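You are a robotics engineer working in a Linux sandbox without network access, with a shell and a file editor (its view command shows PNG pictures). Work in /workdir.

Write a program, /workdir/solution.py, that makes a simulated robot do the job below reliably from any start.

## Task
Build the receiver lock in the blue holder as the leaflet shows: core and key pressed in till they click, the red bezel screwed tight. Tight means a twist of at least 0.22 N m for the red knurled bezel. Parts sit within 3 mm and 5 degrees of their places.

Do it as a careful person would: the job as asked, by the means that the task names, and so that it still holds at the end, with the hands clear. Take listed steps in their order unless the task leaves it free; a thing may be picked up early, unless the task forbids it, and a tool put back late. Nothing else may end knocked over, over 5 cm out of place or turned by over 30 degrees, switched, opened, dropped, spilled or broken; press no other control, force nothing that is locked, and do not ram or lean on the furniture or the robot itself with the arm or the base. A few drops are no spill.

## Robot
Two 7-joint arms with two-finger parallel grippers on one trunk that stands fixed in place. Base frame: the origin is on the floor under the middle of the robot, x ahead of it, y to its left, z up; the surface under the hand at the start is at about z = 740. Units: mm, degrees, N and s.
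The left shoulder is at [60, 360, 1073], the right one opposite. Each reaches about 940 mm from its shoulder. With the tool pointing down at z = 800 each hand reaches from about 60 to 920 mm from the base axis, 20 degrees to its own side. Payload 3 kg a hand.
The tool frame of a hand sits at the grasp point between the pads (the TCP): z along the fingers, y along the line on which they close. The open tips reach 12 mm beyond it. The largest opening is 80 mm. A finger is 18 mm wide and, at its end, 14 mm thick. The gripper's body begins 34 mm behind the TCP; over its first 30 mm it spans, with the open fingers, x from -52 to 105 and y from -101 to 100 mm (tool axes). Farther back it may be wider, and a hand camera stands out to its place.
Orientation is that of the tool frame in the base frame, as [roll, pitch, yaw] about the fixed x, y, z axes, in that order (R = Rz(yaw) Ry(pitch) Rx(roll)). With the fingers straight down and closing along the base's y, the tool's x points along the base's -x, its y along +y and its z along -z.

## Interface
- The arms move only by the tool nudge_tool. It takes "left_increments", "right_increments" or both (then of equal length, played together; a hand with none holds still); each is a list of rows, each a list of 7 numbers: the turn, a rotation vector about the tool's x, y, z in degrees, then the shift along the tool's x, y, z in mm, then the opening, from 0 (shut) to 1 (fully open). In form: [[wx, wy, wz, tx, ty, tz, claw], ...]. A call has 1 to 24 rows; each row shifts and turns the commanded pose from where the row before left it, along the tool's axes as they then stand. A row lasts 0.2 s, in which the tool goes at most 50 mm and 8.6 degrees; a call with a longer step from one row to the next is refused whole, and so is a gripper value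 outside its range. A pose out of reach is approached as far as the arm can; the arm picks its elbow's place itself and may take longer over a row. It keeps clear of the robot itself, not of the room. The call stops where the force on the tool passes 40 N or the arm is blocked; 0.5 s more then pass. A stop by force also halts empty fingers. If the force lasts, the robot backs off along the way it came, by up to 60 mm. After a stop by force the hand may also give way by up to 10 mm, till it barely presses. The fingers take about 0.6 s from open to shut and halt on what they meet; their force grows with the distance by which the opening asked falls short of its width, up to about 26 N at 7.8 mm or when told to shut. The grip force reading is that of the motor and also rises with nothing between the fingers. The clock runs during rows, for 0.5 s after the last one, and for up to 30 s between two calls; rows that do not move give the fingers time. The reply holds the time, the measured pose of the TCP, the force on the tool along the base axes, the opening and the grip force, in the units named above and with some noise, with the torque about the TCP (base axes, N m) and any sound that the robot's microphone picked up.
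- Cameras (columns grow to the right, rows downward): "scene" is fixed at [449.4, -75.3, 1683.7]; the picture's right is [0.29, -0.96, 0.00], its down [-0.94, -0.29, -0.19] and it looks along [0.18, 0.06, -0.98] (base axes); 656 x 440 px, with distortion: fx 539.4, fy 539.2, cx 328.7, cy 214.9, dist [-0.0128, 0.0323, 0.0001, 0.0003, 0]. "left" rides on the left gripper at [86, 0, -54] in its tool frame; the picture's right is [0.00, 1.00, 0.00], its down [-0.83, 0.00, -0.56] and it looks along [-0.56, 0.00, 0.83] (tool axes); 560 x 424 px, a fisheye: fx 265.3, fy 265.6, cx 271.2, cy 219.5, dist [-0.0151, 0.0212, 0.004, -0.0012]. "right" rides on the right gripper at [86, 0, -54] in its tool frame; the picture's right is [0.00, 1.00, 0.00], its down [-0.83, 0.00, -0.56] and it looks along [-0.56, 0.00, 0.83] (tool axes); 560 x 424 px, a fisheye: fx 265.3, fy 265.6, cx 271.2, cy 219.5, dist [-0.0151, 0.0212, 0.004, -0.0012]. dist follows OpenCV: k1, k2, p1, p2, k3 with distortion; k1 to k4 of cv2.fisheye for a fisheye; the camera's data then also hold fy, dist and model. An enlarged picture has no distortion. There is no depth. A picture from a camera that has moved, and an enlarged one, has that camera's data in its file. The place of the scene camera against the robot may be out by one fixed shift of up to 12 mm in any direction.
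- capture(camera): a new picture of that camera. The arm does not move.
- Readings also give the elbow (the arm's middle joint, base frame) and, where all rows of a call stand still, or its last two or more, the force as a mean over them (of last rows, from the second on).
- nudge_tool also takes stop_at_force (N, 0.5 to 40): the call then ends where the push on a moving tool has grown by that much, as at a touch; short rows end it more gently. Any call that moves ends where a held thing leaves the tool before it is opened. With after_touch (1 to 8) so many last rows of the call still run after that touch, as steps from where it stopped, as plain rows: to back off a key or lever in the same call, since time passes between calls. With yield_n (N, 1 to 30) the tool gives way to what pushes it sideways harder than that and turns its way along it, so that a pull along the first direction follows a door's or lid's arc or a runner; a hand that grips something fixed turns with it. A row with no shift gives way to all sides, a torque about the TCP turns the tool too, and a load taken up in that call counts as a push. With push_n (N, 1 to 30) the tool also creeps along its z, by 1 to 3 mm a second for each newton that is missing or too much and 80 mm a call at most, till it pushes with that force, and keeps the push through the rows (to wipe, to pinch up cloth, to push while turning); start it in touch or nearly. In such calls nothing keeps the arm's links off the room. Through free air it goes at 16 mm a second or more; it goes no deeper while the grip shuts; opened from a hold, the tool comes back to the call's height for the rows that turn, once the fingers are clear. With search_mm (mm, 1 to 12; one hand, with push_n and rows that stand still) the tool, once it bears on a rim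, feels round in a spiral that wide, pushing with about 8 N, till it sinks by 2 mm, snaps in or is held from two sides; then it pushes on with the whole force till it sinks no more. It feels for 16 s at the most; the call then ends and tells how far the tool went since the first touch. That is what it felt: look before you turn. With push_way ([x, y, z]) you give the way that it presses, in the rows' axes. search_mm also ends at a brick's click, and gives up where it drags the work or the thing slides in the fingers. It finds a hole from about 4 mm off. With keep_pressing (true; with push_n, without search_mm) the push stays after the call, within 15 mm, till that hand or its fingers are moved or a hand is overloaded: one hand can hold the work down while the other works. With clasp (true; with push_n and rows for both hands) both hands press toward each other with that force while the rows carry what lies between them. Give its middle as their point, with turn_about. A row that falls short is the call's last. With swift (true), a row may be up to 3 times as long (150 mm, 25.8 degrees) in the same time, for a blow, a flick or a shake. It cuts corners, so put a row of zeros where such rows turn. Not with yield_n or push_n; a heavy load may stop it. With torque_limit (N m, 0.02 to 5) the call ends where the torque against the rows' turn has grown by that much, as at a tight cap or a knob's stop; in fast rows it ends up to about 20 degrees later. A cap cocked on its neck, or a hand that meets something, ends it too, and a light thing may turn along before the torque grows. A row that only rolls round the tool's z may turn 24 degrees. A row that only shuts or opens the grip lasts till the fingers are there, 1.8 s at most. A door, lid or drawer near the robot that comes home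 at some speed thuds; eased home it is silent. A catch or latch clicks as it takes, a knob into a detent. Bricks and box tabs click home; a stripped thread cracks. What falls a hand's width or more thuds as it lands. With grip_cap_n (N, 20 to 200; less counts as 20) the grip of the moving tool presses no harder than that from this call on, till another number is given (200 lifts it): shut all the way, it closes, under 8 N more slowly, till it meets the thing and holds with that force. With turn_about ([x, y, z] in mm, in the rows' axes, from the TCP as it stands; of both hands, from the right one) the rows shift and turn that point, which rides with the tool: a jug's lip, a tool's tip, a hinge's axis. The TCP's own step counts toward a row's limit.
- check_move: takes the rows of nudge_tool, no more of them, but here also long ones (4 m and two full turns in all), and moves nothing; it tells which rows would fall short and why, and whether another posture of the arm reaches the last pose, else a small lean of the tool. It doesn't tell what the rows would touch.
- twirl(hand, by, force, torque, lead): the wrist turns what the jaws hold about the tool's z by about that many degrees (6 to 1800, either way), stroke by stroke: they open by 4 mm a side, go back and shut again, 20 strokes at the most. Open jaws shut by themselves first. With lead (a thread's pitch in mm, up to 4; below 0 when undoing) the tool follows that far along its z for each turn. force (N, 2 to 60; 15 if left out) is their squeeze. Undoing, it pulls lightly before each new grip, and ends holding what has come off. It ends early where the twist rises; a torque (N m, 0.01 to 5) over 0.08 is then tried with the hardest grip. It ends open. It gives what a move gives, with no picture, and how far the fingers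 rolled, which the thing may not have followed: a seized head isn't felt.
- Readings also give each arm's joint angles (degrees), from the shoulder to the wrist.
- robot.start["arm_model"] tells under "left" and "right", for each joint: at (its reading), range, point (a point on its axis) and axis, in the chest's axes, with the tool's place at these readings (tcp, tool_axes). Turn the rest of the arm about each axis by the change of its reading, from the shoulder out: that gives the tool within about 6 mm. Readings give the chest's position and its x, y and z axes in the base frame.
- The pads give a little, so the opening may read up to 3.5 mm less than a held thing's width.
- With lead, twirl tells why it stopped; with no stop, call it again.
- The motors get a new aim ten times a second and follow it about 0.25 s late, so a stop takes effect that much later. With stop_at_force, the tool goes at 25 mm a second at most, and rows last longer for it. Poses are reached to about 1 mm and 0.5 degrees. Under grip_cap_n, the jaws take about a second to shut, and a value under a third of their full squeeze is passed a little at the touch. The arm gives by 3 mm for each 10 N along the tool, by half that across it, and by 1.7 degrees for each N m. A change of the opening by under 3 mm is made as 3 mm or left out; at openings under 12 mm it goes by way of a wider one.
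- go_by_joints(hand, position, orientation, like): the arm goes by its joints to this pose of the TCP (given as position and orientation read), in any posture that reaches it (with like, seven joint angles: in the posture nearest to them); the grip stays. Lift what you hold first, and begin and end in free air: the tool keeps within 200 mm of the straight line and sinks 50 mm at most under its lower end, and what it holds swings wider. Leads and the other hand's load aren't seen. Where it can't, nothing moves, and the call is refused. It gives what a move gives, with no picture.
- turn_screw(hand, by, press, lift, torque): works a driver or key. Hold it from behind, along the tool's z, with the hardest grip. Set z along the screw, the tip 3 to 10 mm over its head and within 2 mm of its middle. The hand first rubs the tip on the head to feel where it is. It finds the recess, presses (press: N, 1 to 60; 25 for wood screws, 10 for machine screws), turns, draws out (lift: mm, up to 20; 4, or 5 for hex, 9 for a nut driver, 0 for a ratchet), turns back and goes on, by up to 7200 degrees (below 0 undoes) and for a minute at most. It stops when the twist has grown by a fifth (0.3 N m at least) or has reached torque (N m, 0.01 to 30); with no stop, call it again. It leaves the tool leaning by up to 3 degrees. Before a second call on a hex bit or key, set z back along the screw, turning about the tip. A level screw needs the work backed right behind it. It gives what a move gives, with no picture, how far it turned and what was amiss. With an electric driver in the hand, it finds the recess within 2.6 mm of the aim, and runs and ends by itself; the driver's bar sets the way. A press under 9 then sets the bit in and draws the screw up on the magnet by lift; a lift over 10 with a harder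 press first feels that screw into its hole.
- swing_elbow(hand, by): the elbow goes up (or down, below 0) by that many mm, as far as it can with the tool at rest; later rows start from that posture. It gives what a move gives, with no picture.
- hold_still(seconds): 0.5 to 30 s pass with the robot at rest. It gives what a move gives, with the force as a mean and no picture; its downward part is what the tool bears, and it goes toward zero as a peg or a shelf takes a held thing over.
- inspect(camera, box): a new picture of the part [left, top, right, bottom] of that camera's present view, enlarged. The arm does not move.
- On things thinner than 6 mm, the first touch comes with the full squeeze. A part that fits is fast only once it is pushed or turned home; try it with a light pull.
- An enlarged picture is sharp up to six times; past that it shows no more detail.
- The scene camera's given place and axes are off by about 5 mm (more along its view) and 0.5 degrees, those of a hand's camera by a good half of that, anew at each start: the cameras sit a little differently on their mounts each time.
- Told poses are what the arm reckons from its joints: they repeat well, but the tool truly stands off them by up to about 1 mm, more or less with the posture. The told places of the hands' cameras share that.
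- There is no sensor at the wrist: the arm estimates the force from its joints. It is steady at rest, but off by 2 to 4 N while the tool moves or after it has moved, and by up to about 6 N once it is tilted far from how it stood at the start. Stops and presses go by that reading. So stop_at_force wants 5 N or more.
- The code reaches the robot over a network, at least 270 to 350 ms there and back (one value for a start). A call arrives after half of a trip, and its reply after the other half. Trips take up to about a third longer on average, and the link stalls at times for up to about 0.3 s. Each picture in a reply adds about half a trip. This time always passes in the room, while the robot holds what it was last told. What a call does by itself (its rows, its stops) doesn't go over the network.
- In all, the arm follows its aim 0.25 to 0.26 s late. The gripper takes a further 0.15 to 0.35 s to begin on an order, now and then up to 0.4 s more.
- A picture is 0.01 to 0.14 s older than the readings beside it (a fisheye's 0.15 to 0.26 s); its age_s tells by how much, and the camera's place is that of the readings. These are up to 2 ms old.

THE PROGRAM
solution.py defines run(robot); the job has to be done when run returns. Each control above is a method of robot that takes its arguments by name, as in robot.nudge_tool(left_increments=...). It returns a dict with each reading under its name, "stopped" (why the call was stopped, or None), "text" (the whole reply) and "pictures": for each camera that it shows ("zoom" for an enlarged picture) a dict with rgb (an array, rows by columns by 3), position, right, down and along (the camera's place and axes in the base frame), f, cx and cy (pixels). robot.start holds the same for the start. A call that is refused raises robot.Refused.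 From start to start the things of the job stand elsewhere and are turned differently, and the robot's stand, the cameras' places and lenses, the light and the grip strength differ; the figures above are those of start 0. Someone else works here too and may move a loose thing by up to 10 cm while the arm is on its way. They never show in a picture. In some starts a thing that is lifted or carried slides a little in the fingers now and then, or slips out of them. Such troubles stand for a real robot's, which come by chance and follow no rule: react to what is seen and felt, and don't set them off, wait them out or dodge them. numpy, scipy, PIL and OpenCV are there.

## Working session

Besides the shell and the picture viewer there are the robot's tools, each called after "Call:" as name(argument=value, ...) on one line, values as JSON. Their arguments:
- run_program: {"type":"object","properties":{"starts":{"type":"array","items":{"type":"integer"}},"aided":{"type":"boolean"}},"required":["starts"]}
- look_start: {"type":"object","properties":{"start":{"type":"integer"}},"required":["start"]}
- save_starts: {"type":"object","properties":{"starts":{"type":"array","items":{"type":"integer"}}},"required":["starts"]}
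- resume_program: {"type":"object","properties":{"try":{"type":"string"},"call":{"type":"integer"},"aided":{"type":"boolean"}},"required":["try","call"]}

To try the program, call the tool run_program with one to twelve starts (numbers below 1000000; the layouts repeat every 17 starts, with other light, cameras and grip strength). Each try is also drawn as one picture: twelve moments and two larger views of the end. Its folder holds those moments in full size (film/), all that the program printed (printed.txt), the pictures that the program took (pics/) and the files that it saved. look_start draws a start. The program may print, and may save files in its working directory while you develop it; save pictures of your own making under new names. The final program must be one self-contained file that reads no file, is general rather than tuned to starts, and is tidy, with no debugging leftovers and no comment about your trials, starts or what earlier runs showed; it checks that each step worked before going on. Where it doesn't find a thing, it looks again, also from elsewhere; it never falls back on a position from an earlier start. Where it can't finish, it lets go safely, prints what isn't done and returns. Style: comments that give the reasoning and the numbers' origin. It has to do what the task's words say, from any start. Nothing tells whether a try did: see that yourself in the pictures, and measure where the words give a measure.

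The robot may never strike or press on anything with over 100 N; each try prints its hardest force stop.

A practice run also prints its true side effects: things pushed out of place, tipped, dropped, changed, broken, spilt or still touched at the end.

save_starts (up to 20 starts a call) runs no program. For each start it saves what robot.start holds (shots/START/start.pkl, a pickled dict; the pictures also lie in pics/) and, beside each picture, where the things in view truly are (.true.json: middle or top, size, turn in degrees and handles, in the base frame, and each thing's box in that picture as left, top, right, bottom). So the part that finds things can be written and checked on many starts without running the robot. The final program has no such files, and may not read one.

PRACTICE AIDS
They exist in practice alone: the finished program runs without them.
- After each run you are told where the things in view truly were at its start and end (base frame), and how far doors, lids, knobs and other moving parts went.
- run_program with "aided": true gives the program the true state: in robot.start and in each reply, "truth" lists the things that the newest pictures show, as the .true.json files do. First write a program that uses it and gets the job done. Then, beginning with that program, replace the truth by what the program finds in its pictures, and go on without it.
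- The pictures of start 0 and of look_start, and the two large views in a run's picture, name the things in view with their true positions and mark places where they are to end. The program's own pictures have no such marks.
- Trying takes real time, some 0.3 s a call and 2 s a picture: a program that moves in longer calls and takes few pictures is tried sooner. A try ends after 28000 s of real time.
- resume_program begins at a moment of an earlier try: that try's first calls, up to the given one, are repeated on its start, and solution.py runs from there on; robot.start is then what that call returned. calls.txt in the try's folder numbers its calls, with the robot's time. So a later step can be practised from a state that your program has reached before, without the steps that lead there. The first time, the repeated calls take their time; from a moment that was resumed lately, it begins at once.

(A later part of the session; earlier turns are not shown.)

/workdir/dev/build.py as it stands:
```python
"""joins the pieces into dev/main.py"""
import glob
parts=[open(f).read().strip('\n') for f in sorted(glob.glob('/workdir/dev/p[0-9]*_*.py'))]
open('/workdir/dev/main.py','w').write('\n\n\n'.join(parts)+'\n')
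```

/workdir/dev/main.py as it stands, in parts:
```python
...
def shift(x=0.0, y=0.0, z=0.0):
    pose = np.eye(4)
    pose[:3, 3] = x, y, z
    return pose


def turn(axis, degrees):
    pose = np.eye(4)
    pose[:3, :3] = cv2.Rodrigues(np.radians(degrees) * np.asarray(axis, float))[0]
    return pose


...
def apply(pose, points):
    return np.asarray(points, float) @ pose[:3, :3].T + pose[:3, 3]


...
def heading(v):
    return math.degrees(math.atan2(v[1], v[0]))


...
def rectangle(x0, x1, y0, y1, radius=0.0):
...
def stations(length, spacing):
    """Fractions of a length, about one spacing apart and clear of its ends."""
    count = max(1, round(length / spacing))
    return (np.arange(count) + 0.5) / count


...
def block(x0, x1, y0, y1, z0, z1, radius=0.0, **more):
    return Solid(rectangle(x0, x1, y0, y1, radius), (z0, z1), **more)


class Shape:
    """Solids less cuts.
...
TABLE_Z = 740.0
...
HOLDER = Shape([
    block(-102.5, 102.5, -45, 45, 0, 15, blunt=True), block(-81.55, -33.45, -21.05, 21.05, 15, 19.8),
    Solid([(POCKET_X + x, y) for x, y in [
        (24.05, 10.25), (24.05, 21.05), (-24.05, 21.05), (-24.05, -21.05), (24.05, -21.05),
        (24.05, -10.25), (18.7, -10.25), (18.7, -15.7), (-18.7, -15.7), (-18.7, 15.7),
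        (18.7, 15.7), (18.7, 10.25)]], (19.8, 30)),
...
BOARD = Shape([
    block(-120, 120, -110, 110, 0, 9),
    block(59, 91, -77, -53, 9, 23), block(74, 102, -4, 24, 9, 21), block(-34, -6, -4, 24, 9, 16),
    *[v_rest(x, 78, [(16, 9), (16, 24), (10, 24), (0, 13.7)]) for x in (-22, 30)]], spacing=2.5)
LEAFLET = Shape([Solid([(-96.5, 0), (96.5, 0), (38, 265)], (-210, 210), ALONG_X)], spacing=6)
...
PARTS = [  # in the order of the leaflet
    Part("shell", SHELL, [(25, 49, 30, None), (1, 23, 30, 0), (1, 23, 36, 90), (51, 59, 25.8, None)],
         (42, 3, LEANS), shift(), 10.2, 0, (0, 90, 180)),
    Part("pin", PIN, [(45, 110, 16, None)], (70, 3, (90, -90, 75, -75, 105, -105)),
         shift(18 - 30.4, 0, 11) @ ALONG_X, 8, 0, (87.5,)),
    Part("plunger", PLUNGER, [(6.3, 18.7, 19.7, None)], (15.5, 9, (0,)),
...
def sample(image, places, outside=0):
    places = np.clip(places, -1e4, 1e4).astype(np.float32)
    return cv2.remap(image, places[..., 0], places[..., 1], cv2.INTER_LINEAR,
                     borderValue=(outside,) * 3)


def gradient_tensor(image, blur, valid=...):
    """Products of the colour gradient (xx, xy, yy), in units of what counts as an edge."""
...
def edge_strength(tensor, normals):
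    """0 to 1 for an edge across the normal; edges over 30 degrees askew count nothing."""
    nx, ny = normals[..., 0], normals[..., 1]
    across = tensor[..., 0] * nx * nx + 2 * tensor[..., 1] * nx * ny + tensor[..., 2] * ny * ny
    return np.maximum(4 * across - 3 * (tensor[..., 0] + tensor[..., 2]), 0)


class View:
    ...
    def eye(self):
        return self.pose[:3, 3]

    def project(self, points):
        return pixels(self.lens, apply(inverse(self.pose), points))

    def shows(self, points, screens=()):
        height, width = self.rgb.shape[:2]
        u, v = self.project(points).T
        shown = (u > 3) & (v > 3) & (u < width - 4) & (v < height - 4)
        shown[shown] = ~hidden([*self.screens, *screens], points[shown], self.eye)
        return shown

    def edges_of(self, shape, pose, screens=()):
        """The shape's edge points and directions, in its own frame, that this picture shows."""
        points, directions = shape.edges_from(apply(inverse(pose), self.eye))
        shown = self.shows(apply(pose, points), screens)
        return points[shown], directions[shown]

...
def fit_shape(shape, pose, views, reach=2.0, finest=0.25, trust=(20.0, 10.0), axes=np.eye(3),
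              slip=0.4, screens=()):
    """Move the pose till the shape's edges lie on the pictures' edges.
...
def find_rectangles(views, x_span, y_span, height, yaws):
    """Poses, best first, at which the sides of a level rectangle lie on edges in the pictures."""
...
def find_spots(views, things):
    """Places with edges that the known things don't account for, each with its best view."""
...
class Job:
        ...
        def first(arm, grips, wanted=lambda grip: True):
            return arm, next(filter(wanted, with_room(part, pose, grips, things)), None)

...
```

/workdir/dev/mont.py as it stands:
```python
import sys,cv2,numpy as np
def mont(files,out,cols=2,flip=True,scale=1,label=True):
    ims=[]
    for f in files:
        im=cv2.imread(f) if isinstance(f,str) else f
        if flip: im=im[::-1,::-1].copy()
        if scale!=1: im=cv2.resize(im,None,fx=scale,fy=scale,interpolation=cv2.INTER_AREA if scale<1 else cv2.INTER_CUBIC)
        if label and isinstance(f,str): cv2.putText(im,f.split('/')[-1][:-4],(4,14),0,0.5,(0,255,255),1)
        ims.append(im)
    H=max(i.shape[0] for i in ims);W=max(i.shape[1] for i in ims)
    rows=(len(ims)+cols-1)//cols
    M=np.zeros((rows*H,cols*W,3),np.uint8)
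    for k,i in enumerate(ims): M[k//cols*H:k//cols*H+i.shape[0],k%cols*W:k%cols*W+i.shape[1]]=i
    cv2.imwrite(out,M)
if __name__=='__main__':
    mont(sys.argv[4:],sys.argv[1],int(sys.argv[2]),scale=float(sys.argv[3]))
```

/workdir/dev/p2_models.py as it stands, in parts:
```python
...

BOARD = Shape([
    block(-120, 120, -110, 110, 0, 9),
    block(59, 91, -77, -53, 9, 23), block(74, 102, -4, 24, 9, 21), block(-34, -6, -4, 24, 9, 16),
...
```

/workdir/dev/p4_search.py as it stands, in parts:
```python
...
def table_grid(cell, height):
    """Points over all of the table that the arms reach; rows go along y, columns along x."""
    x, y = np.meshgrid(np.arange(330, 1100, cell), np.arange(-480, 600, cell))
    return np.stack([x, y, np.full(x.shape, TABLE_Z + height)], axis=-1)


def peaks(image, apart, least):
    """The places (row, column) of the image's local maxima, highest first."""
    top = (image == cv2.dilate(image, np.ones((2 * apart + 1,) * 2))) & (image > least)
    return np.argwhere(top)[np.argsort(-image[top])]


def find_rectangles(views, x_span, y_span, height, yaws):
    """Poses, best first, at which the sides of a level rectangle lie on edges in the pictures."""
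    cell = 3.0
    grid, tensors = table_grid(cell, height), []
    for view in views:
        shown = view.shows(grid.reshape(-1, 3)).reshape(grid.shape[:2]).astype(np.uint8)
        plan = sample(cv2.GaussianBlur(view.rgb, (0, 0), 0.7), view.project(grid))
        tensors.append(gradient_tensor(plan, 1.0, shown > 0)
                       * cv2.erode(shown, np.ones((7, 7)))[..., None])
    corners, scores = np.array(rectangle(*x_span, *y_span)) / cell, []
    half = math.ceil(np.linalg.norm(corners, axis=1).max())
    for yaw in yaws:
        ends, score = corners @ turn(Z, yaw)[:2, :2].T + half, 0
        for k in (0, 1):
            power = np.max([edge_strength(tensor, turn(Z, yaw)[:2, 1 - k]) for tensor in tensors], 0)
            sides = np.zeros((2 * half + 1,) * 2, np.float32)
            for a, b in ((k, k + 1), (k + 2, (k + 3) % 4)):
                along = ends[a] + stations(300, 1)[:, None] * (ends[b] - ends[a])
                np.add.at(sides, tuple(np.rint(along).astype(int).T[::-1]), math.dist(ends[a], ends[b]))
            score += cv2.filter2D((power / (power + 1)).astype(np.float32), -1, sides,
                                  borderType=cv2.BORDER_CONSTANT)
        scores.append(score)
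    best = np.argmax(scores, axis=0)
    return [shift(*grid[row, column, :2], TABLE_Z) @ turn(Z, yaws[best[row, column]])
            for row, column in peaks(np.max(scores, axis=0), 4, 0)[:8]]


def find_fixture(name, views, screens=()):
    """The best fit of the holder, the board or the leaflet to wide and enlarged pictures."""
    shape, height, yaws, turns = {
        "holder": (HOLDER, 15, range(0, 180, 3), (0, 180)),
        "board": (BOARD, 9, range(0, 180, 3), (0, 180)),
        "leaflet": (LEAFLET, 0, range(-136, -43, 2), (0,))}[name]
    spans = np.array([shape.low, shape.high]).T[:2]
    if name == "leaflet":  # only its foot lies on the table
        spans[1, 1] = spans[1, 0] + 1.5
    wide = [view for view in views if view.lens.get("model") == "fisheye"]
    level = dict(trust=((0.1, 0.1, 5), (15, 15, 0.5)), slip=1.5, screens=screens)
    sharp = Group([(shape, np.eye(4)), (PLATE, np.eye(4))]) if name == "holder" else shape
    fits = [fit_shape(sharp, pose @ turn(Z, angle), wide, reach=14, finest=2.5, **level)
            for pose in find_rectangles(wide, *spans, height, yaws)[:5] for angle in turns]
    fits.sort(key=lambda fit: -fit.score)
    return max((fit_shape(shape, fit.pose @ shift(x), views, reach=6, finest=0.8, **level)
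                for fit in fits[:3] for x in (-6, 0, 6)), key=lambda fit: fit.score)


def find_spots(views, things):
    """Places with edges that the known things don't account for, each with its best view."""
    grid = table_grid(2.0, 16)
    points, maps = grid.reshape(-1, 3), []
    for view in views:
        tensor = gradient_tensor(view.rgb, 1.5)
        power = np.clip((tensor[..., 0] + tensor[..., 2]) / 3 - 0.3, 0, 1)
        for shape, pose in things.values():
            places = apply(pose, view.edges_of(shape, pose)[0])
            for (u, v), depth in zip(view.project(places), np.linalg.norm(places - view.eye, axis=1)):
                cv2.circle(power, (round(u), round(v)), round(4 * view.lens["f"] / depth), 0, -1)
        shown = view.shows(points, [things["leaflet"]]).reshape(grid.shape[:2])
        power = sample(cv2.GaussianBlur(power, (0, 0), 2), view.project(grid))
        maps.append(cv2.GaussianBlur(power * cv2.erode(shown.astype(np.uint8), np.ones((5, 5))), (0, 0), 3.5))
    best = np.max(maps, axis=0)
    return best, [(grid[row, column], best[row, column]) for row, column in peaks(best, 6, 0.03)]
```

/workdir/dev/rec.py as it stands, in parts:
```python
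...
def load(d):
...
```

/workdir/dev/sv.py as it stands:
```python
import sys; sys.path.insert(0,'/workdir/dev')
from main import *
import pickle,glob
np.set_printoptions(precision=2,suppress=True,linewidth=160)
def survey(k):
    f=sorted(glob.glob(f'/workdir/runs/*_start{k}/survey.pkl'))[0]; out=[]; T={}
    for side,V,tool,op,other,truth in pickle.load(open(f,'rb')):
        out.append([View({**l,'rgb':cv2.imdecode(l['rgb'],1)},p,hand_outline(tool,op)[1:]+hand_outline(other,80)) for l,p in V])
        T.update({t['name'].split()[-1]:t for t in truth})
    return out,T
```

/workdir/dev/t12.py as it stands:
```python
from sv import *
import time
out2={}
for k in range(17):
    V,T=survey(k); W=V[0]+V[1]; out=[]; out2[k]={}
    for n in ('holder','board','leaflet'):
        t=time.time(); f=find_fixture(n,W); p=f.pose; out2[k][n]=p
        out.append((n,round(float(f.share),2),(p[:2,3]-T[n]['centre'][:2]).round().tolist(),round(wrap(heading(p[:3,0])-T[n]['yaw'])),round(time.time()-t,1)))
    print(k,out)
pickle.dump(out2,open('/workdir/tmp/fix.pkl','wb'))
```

```bash
cd /workdir; python3 tmp/a.py >/dev/null; cat > tmp/a.py <<'E'
import sys; sys.path.insert(0,'/workdir/dev')
from sv import *
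from mont import mont
V,T=survey(5)
mont([v.rgb[...,::-1].copy() for v in V[0]+V[1][:1]],'/workdir/tmp/m.png',3,scale=.8)
print(T['holder'])
for p in find_rectangles([V[0][0],V[1][0]],(-102.5,102.5),(-45,45),15,range(0,180,3)): print(p[:3,3],heading(p[:3,0]))
for v in (V[0][0],V[1][0]):
  for p in find_rectangles([v],(-102.5,102.5),(-45,45),15,range(0,180,3))[:3]: print(p[:3,3],heading(p[:3,0]))
E
python3 tmp/a.py
```

```text
{'name': 'blue lock holder', 'centre': [655.0, -177.0, 756.0], 'size': [205.0, 90.0, 32.0], 'yaw': -11.0, 'tilt': 0, 'foot_top_z': [740.0, 772.0]}
[ 654. -159.  740.] 171.0
[ 909. -168.  740.] 87.0
[915. -15. 740.] 90.0
[1023.  201.  740.] 90.0
[ 906. -216.  740.] 87.0
[915.  45. 740.] 90.0
[ 912. -111.  740.] 87.0
[969.  75. 740.] 165.0
[ 909. -171.  740.] 87.0
[ 654. -171.  740.] 168.0
[918. -90. 740.] 78.0
[ 651. -180.  740.] 168.0
[ 654. -162.  740.] 171.0
[915.  45. 740.] 90.0
```

View /workdir/tmp/m.png

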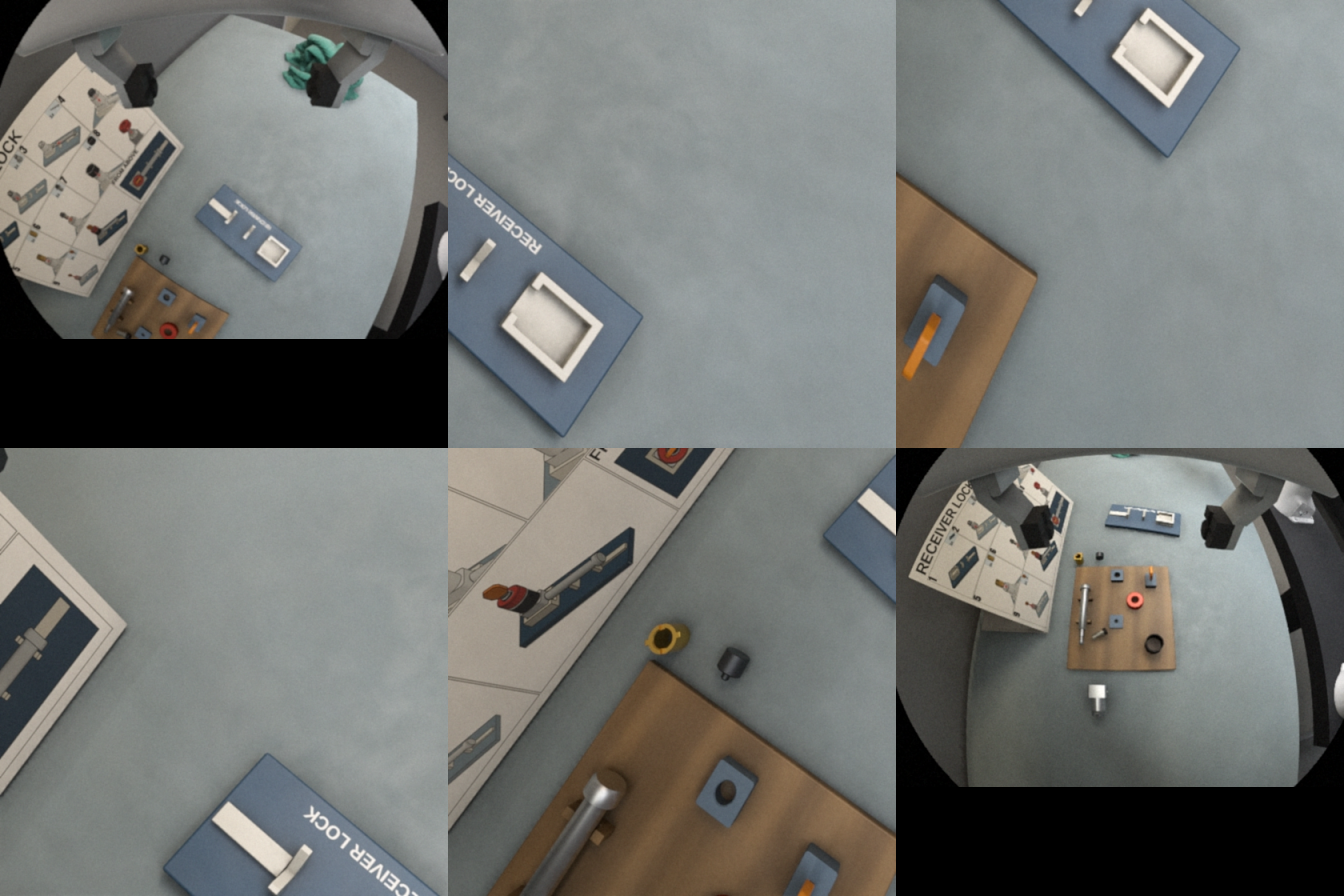

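```bash
cd /workdir; python3 - <<'E'
s=open('dev/p4_search.py').read()
a=s.index('def find_rectangles'); b=s.index('def find_fixture')
s=s[:a]+'''def find_rectangles(view, screens, spans, height, yaws):
    """Poses, best first, at which the sides of a level rectangle lie on edges in the picture."""
    cell = 3.0
    grid = table_grid(cell, height)
    shown = view.shows(grid.reshape(-1, 3), screens).reshape(grid.shape[:2]).astype(np.uint8)
    plan = sample(cv2.GaussianBlur(view.rgb, (0, 0), 0.7), view.project(grid))
    tensor = gradient_tensor(plan, 1.0, shown > 0) * cv2.erode(shown, np.ones((7, 7)))[..., None]
    corners, scores = np.array(rectangle(*spans.ravel())) / cell, []
    half = math.ceil(np.linalg.norm(corners, axis=1).max())
    for yaw in yaws:
        ends, score = corners @ turn(Z, yaw)[:2, :2].T + half, 0
        for k in (0, 1):
            power = edge_strength(tensor, turn(Z, yaw)[:2, 1 - k])
            sides = np.zeros((2 * half + 1,) * 2, np.float32)
            for a, b in (ends[[k, k + 1]], ends[[k + 2, (k + 3) % 4]]):
                along = np.rint(a + stations(300, 1)[:, None] * (b - a)).astype(int)
                np.add.at(sides, (along[:, 1], along[:, 0]), math.dist(a, b))
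            score += cv2.filter2D((power / (power + 1)).astype(np.float32), -1, sides,
                                  borderType=cv2.BORDER_CONSTANT)
        scores.append(score)
    best = np.argmax(scores, axis=0)
    return [shift(*grid[row, column, :2], TABLE_Z) @ turn(Z, yaws[best[row, column]])
            for row, column in peaks(np.max(scores, axis=0), 4, 0)[:3]]


'''+s[b:]
s=s.replace('''            for pose in find_rectangles(wide, *spans, height, yaws)[:5] for angle in turns]''','''            for view in wide for pose in find_rectangles(view, screens, spans, height, yaws)
            for angle in turns]''')
s=s.replace('''    return max((fit_shape(shape, fit.pose @ shift(x), views, reach=6, finest=0.8, **level)
                for fit in fits[:3] for x in (-6, 0, 6)), key=lambda fit: fit.score)''','''    return max((fit_shape(shape, fit.pose, views, reach=6, finest=0.8, **level) for fit in fits[:4]),
               key=lambda fit: fit.score)''')
open('dev/p4_search.py','w').write(s)
E
python3 dev/build.py; sed -i "s/for n in ('holder','board','leaflet'):/for n in ('leaflet','holder','board'):/; s/f=find_fixture(n,W);/f=find_fixture(n,W,[(LEAFLET,out2[k]['leaflet'])] if n!='leaflet' else []);/" dev/t12.py; python3 dev/t12.py
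```

```text
0 [('leaflet', 0.37, [5.0, -1.0], 0, 1.7), ('holder', 0.61, [1.0, -3.0], 0, 2.6), ('board', 0.53, [1.0, -0.0], 0, 2.1)]
1 [('leaflet', 0.33, [1.0, 0.0], 0, 1.3), ('holder', 0.57, [-1.0, 1.0], 0, 2.3), ('board', 0.53, [-0.0, 0.0], 1, 2.1)]
2 [('leaflet', 0.47, [-3.0, -0.0], 0, 1.4), ('holder', 0.52, [0.0, 1.0], 0, 2.2), ('board', 0.5, [-0.0, -2.0], 1, 2.0)]
3 [('leaflet', 0.25, [3.0, -1.0], 0, 1.4), ('holder', 0.58, [-2.0, -1.0], 0, 2.3), ('board', 0.52, [-2.0, -1.0], 0, 2.1)]
4 [('leaflet', 0.26, [3.0, -1.0], 0, 1.4), ('holder', 0.51, [-1.0, -0.0], 0, 2.3), ('board', 0.53, [-0.0, -1.0], 0, 2.1)]
5 [('leaflet', 0.27, [-1.0, -1.0], 0, 1.4), ('holder', 0.54, [-1.0, -1.0], 1, 2.3), ('board', 0.55, [-2.0, -2.0], 0, 2.0)]
6 [('leaflet', 0.53, [4.0, -1.0], 0, 1.4), ('holder', 0.55, [0.0, -2.0], 0, 2.4), ('board', 0.51, [-1.0, -2.0], 0, 2.0)]
7 [('leaflet', 0.29, [3.0, 1.0], 0, 1.4), ('holder', 0.45, [-0.0, 1.0], 0, 2.4), ('board', 0.55, [-1.0, -0.0], 0, 2.0)]
8 [('leaflet', 0.33, [1.0, -2.0], 0, 1.6), ('holder', 0.45, [-1.0, -1.0], 0, 2.3), ('board', 0.49, [0.0, -2.0], 0, 2.0)]
9 [('leaflet', 0.72, [4.0, 0.0], -1, 1.5), ('holder', 0.54, [-1.0, 1.0], 0, 2.5), ('board', 0.44, [-1.0, 0.0], 0, 1.9)]
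10 [('leaflet', 0.45, [0.0, 0.0], 1, 1.6), ('holder', 0.59, [-1.0, 0.0], 0, 2.1), ('board', 0.55, [0.0, -1.0], 0, 1.8)]
11 [('leaflet', 0.37, [6.0, 1.0], 0, 1.4), ('holder', 0.45, [-1.0, -4.0], 0, 2.2), ('board', 0.54, [1.0, -1.0], 0, 1.9)]
12 [('leaflet', 0.59, [4.0, 1.0], 0, 1.5), ('holder', 0.54, [-1.0, 5.0], 0, 2.3), ('board', 0.45, [-1.0, 0.0], 0, 2.0)]
13 [('leaflet', 0.59, [5.0, 0.0], 0, 1.4), ('holder', 0.55, [0.0, -0.0], 1, 2.4), ('board', 0.53, [-0.0, -0.0], 1, 2.1)]
14 [('leaflet', 0.57, [-2.0, 1.0], 0, 1.5), ('holder', 0.51, [2.0, -0.0], 0, 2.3), ('board', 0.51, [3.0, 1.0], 0, 1.9)]
15 [('leaflet', 0.35, [2.0, -1.0], 0, 1.3), ('holder', 0.51, [-1.0, 0.0], 0, 2.4), ('board', 0.55, [-1.0, -0.0], 0, 1.9)]
16 [('leaflet', 0.6, [1.0, -0.0], -1, 1.4), ('holder', 0.54, [-1.0, 2.0], -1, 2.4), ('board', 0.47, [0.0, -0.0], 0, 2.0)]
```

```bash
cd /workdir; cat > dev/t13.py <<'E'
from sv import *
from mont import mont
F=pickle.load(open('/workdir/tmp/fix.pkl','rb')); S=dict(holder=HOLDER,board=BOARD,leaflet=LEAFLET); ims=[]
for k in range(17):
    V,T=survey(k); things={n:(S[n],p) for n,p in F[k].items()}
    m,spots=find_spots(V[0][1:]+V[1][1:],things)
    P=np.array([s[0] for s in spots]); out=[]
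    for p in PARTS:
        d=np.linalg.norm(P[:,:2]-T[p.name]['centre'][:2],axis=1); i=d.argmin(); out.append(f"{p.name}:{i}/{d[i]:.0f}/{spots[i][1]:.2f}")
    print(k,len(spots),*out)
    im=cv2.cvtColor(np.clip(m*700,0,255).astype(np.uint8),cv2.COLOR_GRAY2BGR)
    for p in PARTS:
        c=T[p.name]['centre']; cv2.circle(im,(int((c[0]-330)/2),int((c[1]+480)/2)),10,(0,255,0),1)
    ims.append(im[::-1].copy())
mont(ims,'/workdir/tmp/m.png',6,scale=.8,flip=False)
E
python3 dev/t13.py
```

```text
0 39 shell:2/6/0.74 pin:10/13/0.64 plunger:8/3/0.65 barrel:4/6/0.71 core:0/5/0.88 boot:5/11/0.69 bezel:3/18/0.74 key:16/5/0.49
1 33 shell:5/2/0.70 pin:8/14/0.62 plunger:2/2/0.73 barrel:14/8/0.43 core:4/5/0.71 boot:6/13/0.68 bezel:3/17/0.72 key:13/7/0.50
2 32 shell:0/6/0.90 pin:2/12/0.81 plunger:11/16/0.56 barrel:1/8/0.81 core:12/4/0.55 boot:15/15/0.48 bezel:10/4/0.57 key:13/6/0.51
3 38 shell:4/14/0.72 pin:8/12/0.62 plunger:9/9/0.62 barrel:3/9/0.73 core:2/9/0.79 boot:6/10/0.70 bezel:24/17/0.38 key:20/6/0.44
4 32 shell:5/11/0.73 pin:8/13/0.65 plunger:23/9/0.35 barrel:0/4/0.92 core:6/4/0.73 boot:2/13/0.78 bezel:7/15/0.72 key:12/9/0.51
5 35 shell:2/3/0.73 pin:5/12/0.69 plunger:7/6/0.62 barrel:9/1/0.60 core:3/4/0.70 boot:8/12/0.62 bezel:1/15/0.75 key:18/9/0.44
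6 41 shell:3/12/0.71 pin:8/14/0.58 plunger:14/7/0.49 barrel:7/2/0.58 core:4/6/0.70 boot:13/12/0.50 bezel:2/15/0.71 key:15/8/0.45
7 39 shell:0/9/0.87 pin:5/11/0.70 plunger:9/10/0.64 barrel:6/15/0.65 core:3/6/0.79 boot:12/13/0.58 bezel:2/17/0.80 key:15/9/0.52
8 38 shell:4/9/0.78 pin:7/12/0.68 plunger:10/3/0.55 barrel:2/10/0.83 core:6/7/0.69 boot:5/12/0.73 bezel:1/16/0.84 key:15/4/0.48
9 40 shell:1/6/0.71 pin:8/18/0.60 plunger:27/8/0.29 barrel:12/11/0.52 core:0/5/0.77 boot:14/13/0.51 bezel:7/6/0.60 key:17/5/0.46
10 35 shell:8/12/0.60 pin:1/12/0.72 plunger:12/9/0.56 barrel:5/6/0.66 core:4/9/0.68 boot:7/14/0.63 bezel:19/15/0.47 key:20/6/0.45
11 35 shell:9/9/0.62 pin:7/12/0.68 plunger:11/10/0.53 barrel:6/12/0.69 core:0/7/0.83 boot:10/11/0.54 bezel:2/18/0.78 key:13/6/0.48
12 37 shell:3/14/0.74 pin:8/9/0.61 plunger:10/11/0.57 barrel:2/4/0.75 core:0/3/0.79 boot:6/17/0.63 bezel:5/14/0.70 key:16/6/0.47
13 37 shell:0/7/0.91 pin:9/13/0.59 plunger:14/9/0.46 barrel:10/14/0.55 core:1/2/0.85 boot:2/15/0.80 bezel:4/16/0.77 key:13/8/0.51
14 39 shell:1/9/0.78 pin:0/12/0.82 plunger:30/9/0.34 barrel:12/10/0.54 core:4/6/0.72 boot:17/15/0.47 bezel:5/6/0.63 key:24/4/0.43
15 38 shell:7/11/0.70 pin:12/14/0.62 plunger:5/11/0.72 barrel:0/9/0.85 core:1/7/0.81 boot:3/19/0.78 bezel:4/17/0.75 key:16/6/0.51
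16 37 shell:12/12/0.55 pin:1/10/0.74 plunger:9/9/0.59 barrel:8/9/0.62 core:0/3/0.78 boot:14/12/0.55 bezel:17/2/0.52 key:22/4/0.45
```

View /workdir/tmp/m.png

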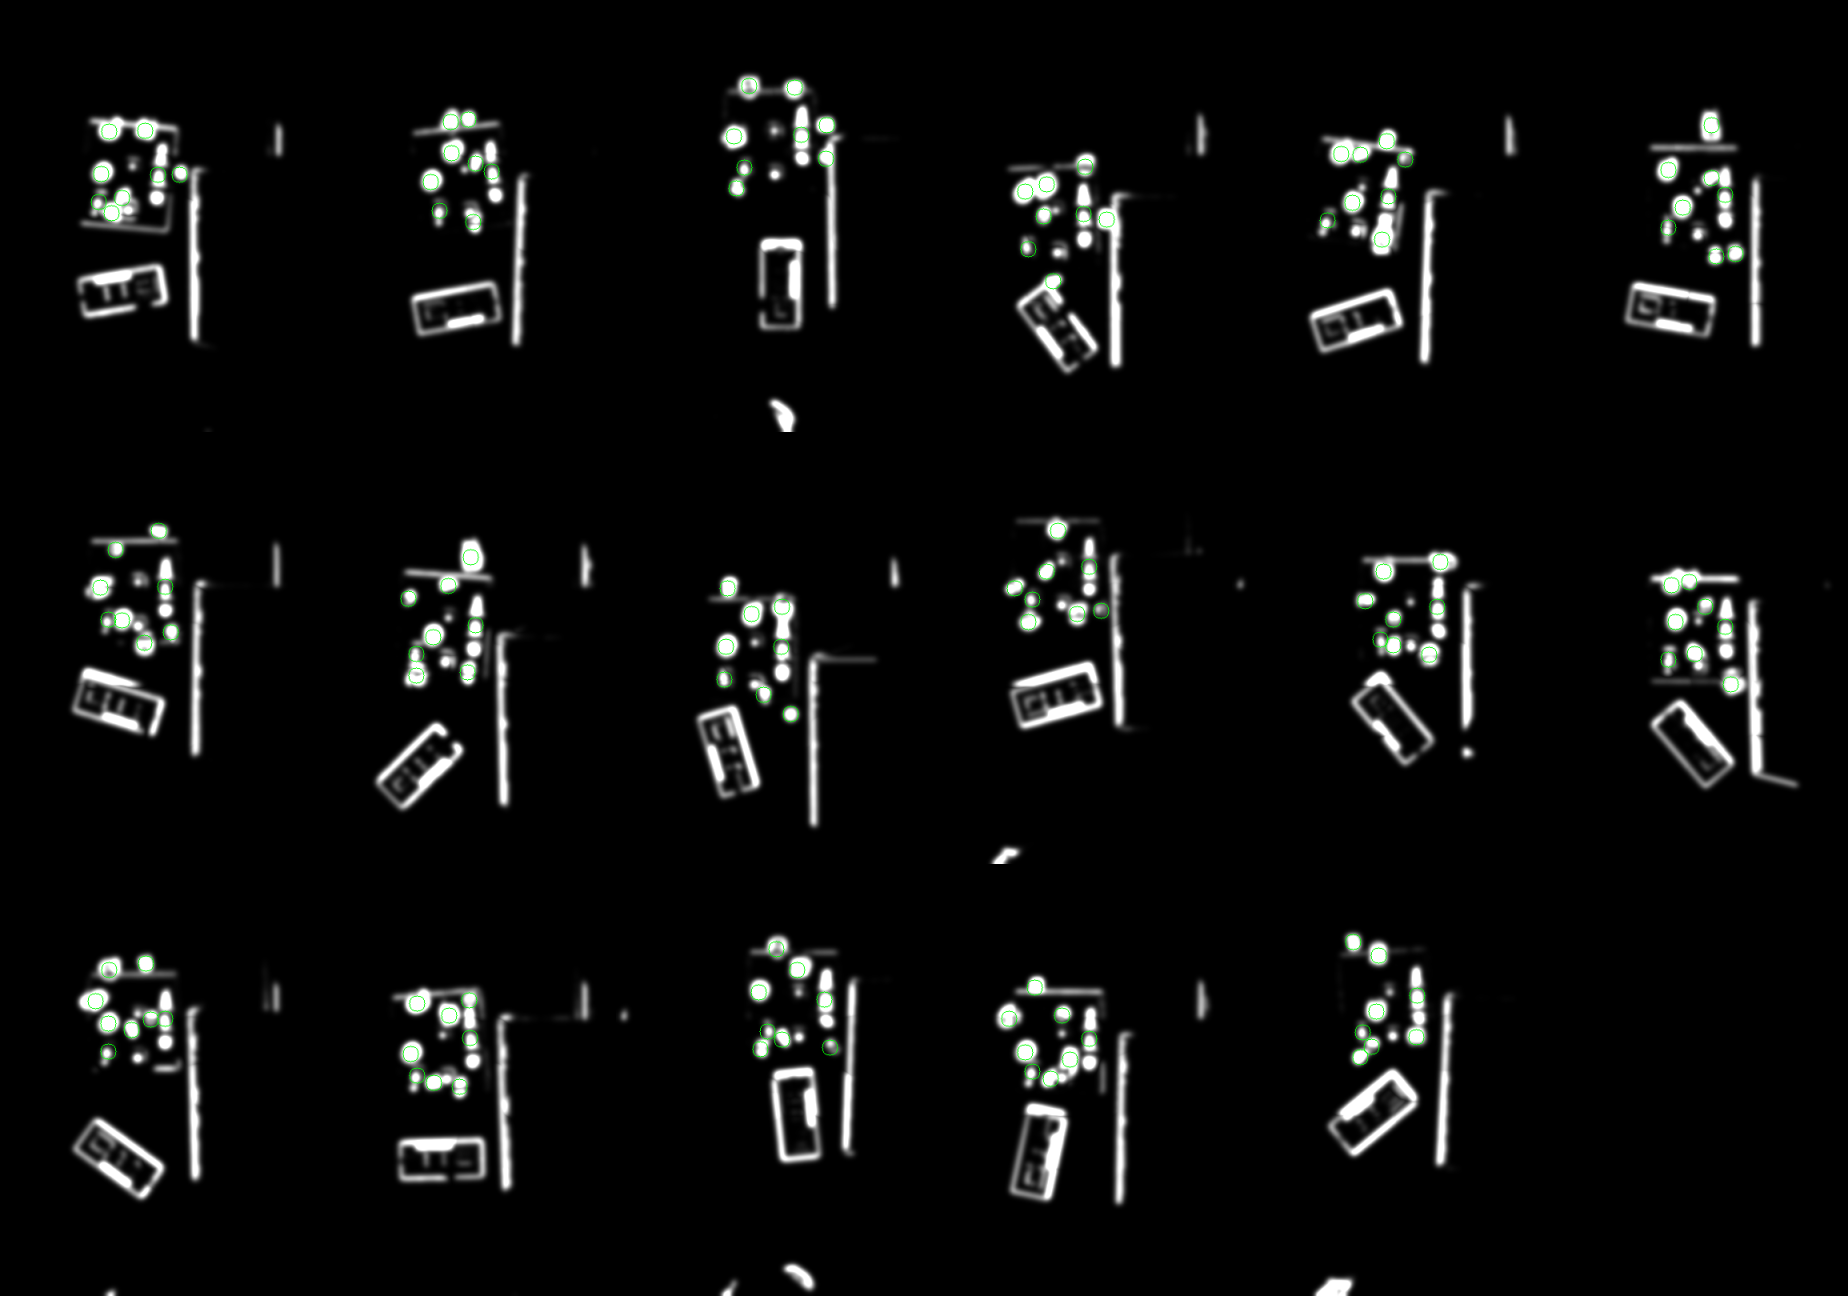

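```bash
cd /workdir; python3 - <<'E'
s=open('dev/p4_search.py').read()
a=s.index('def find_spots')
s=s[:a]+'''def on_level(eye, points, z):
    """Where the lines of sight through the points meet the level."""
    return eye + (points - eye) * (z - eye[2]) / (points[..., 2:] - eye[2])


def find_spots(views, things):
    """Places with bent edges that the known things don't account for, clearest first."""
    cell = 2.0
    grid, maps = table_grid(cell, 16), []
    for view in views:
        tensor = gradient_tensor(view.rgb, 1.5)
        power = tensor[..., :1] + tensor[..., 2:]
        tensor = cv2.GaussianBlur(tensor * np.clip(power / 3 - 0.3, 0, 1) / (power + 1e-6), (0, 0), 2)
        feet = on_level(view.eye, grid, TABLE_Z).reshape(-1, 3)
        free = view.shows(feet, [thing for thing in things if thing[0] in (LEAFLET, LABEL)])
        free = free.reshape(grid.shape[:2]).astype(np.uint8)
        for shape, pose in things:
            known = on_level(view.eye, apply(pose, view.edges_of(shape, pose)[0]), grid[0, 0, 2])
            column, row = np.clip(np.rint((known - grid[0, 0])[:, :2] / cell).astype(int), 0,
                                  np.array(free.shape[::-1]) - 1).T
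            free[row, column] = 0
        plan = sample(tensor, view.project(grid)) * cv2.erode(free, np.ones((4, 4)))[..., None]
        xx, xy, yy = cv2.split(cv2.GaussianBlur(plan, (0, 0), 9 / cell))
        maps.append(xx + yy - np.hypot(xx - yy, 2 * xy))  # twice the weaker direction's share
    best = np.max(maps, axis=0)
    return best, [(grid[row, column], best[row, column]) for row, column in peaks(best, 6, 0.03)]
'''
open('dev/p4_search.py','w').write(s)
s=open('dev/p2_models.py').read()
s=s.replace('''
BOARD = Shape([''','''LABEL = Shape([block(-48, 58, -42, -25, 12, 16, blunt=True)], spacing=1.5)  # its lettering

BOARD = Shape([''',1)
open('dev/p2_models.py','w').write(s)
E
sed -i 's/LABEL = Shape(\[block(-48, 58, -42, -25, 12, 16, blunt=True)\]/LABEL = Shape([block(-48, 58, -42, -25, 12, 16)]/' dev/p2_models.py
python3 dev/build.py; sed -i "s/things={n:(S\[n\],p) for n,p in F\[k\].items()}/things=[(S[n],p) for n,p in F[k].items()]+[(PLATE,F[k]['holder']),(LABEL,F[k]['holder'])]/; s/m\*700/m*900/" dev/t13.py; python3 dev/t13.py
```

```text
0 19 shell:0/4/0.62 pin:15/25/0.07 plunger:7/5/0.41 barrel:1/6/0.59 core:3/11/0.53 boot:2/11/0.57 bezel:4/8/0.50 key:9/5/0.27
1 15 shell:1/3/0.54 pin:12/34/0.11 plunger:7/10/0.37 barrel:6/12/0.38 core:5/12/0.42 boot:0/11/0.58 bezel:2/9/0.54 key:9/7/0.27
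2 19 shell:0/10/0.66 pin:16/26/0.05 plunger:6/7/0.32 barrel:7/10/0.31 core:2/4/0.43 boot:8/4/0.29 bezel:4/9/0.38 key:9/4/0.26
3 18 shell:1/15/0.57 pin:15/24/0.06 plunger:6/6/0.45 barrel:5/14/0.51 core:7/8/0.37 boot:4/13/0.52 bezel:10/11/0.25 key:13/4/0.17
4 19 shell:3/10/0.59 pin:18/26/0.06 plunger:14/5/0.12 barrel:9/16/0.32 core:6/13/0.51 boot:7/12/0.47 bezel:5/9/0.54 key:11/9/0.24
5 16 shell:12/12/0.26 pin:10/53/0.29 plunger:8/10/0.32 barrel:5/3/0.43 core:7/12/0.41 boot:1/12/0.52 bezel:0/11/0.54 key:14/10/0.19
6 15 shell:0/10/0.58 pin:14/28/0.03 plunger:8/3/0.31 barrel:3/5/0.44 core:5/12/0.40 boot:6/12/0.39 bezel:1/11/0.50 key:9/5/0.25
7 22 shell:14/7/0.27 pin:19/25/0.06 plunger:5/9/0.47 barrel:7/12/0.42 core:6/13/0.43 boot:8/13/0.40 bezel:1/8/0.53 key:10/27/0.37
8 17 shell:0/16/0.64 pin:14/25/0.07 plunger:7/4/0.43 barrel:1/11/0.63 core:8/10/0.31 boot:2/9/0.58 bezel:6/10/0.54 key:11/6/0.22
9 18 shell:0/11/0.61 pin:17/24/0.04 plunger:13/4/0.09 barrel:4/11/0.38 core:2/13/0.47 boot:5/10/0.36 bezel:1/10/0.51 key:8/5/0.28
10 12 shell:4/10/0.44 pin:10/32/0.14 plunger:3/9/0.44 barrel:0/7/0.56 core:6/10/0.33 boot:1/5/0.50 bezel:5/10/0.38 key:0/40/0.56
11 19 shell:5/13/0.50 pin:16/26/0.09 plunger:6/11/0.41 barrel:4/16/0.50 core:0/11/0.60 boot:7/11/0.37 bezel:2/9/0.54 key:11/6/0.25
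12 18 shell:0/9/0.50 pin:8/32/0.34 plunger:8/10/0.34 barrel:11/13/0.30 core:1/11/0.50 boot:7/8/0.35 bezel:3/11/0.48 key:10/6/0.30
13 16 shell:0/9/0.68 pin:13/26/0.05 plunger:8/10/0.35 barrel:6/13/0.41 core:4/7/0.45 boot:1/11/0.65 bezel:2/10/0.52 key:9/7/0.29
14 18 shell:0/16/0.62 pin:17/24/0.03 plunger:12/4/0.12 barrel:3/10/0.41 core:2/11/0.50 boot:6/10/0.28 bezel:1/4/0.59 key:8/7/0.20
15 15 shell:3/0/0.54 pin:12/32/0.13 plunger:1/11/0.57 barrel:0/16/0.60 core:6/10/0.42 boot:2/11/0.57 bezel:4/9/0.52 key:9/7/0.30
16 18 shell:6/10/0.39 pin:15/27/0.05 plunger:5/9/0.45 barrel:8/15/0.34 core:3/8/0.46 boot:2/9/0.47 bezel:4/6/0.45 key:11/3/0.21
```

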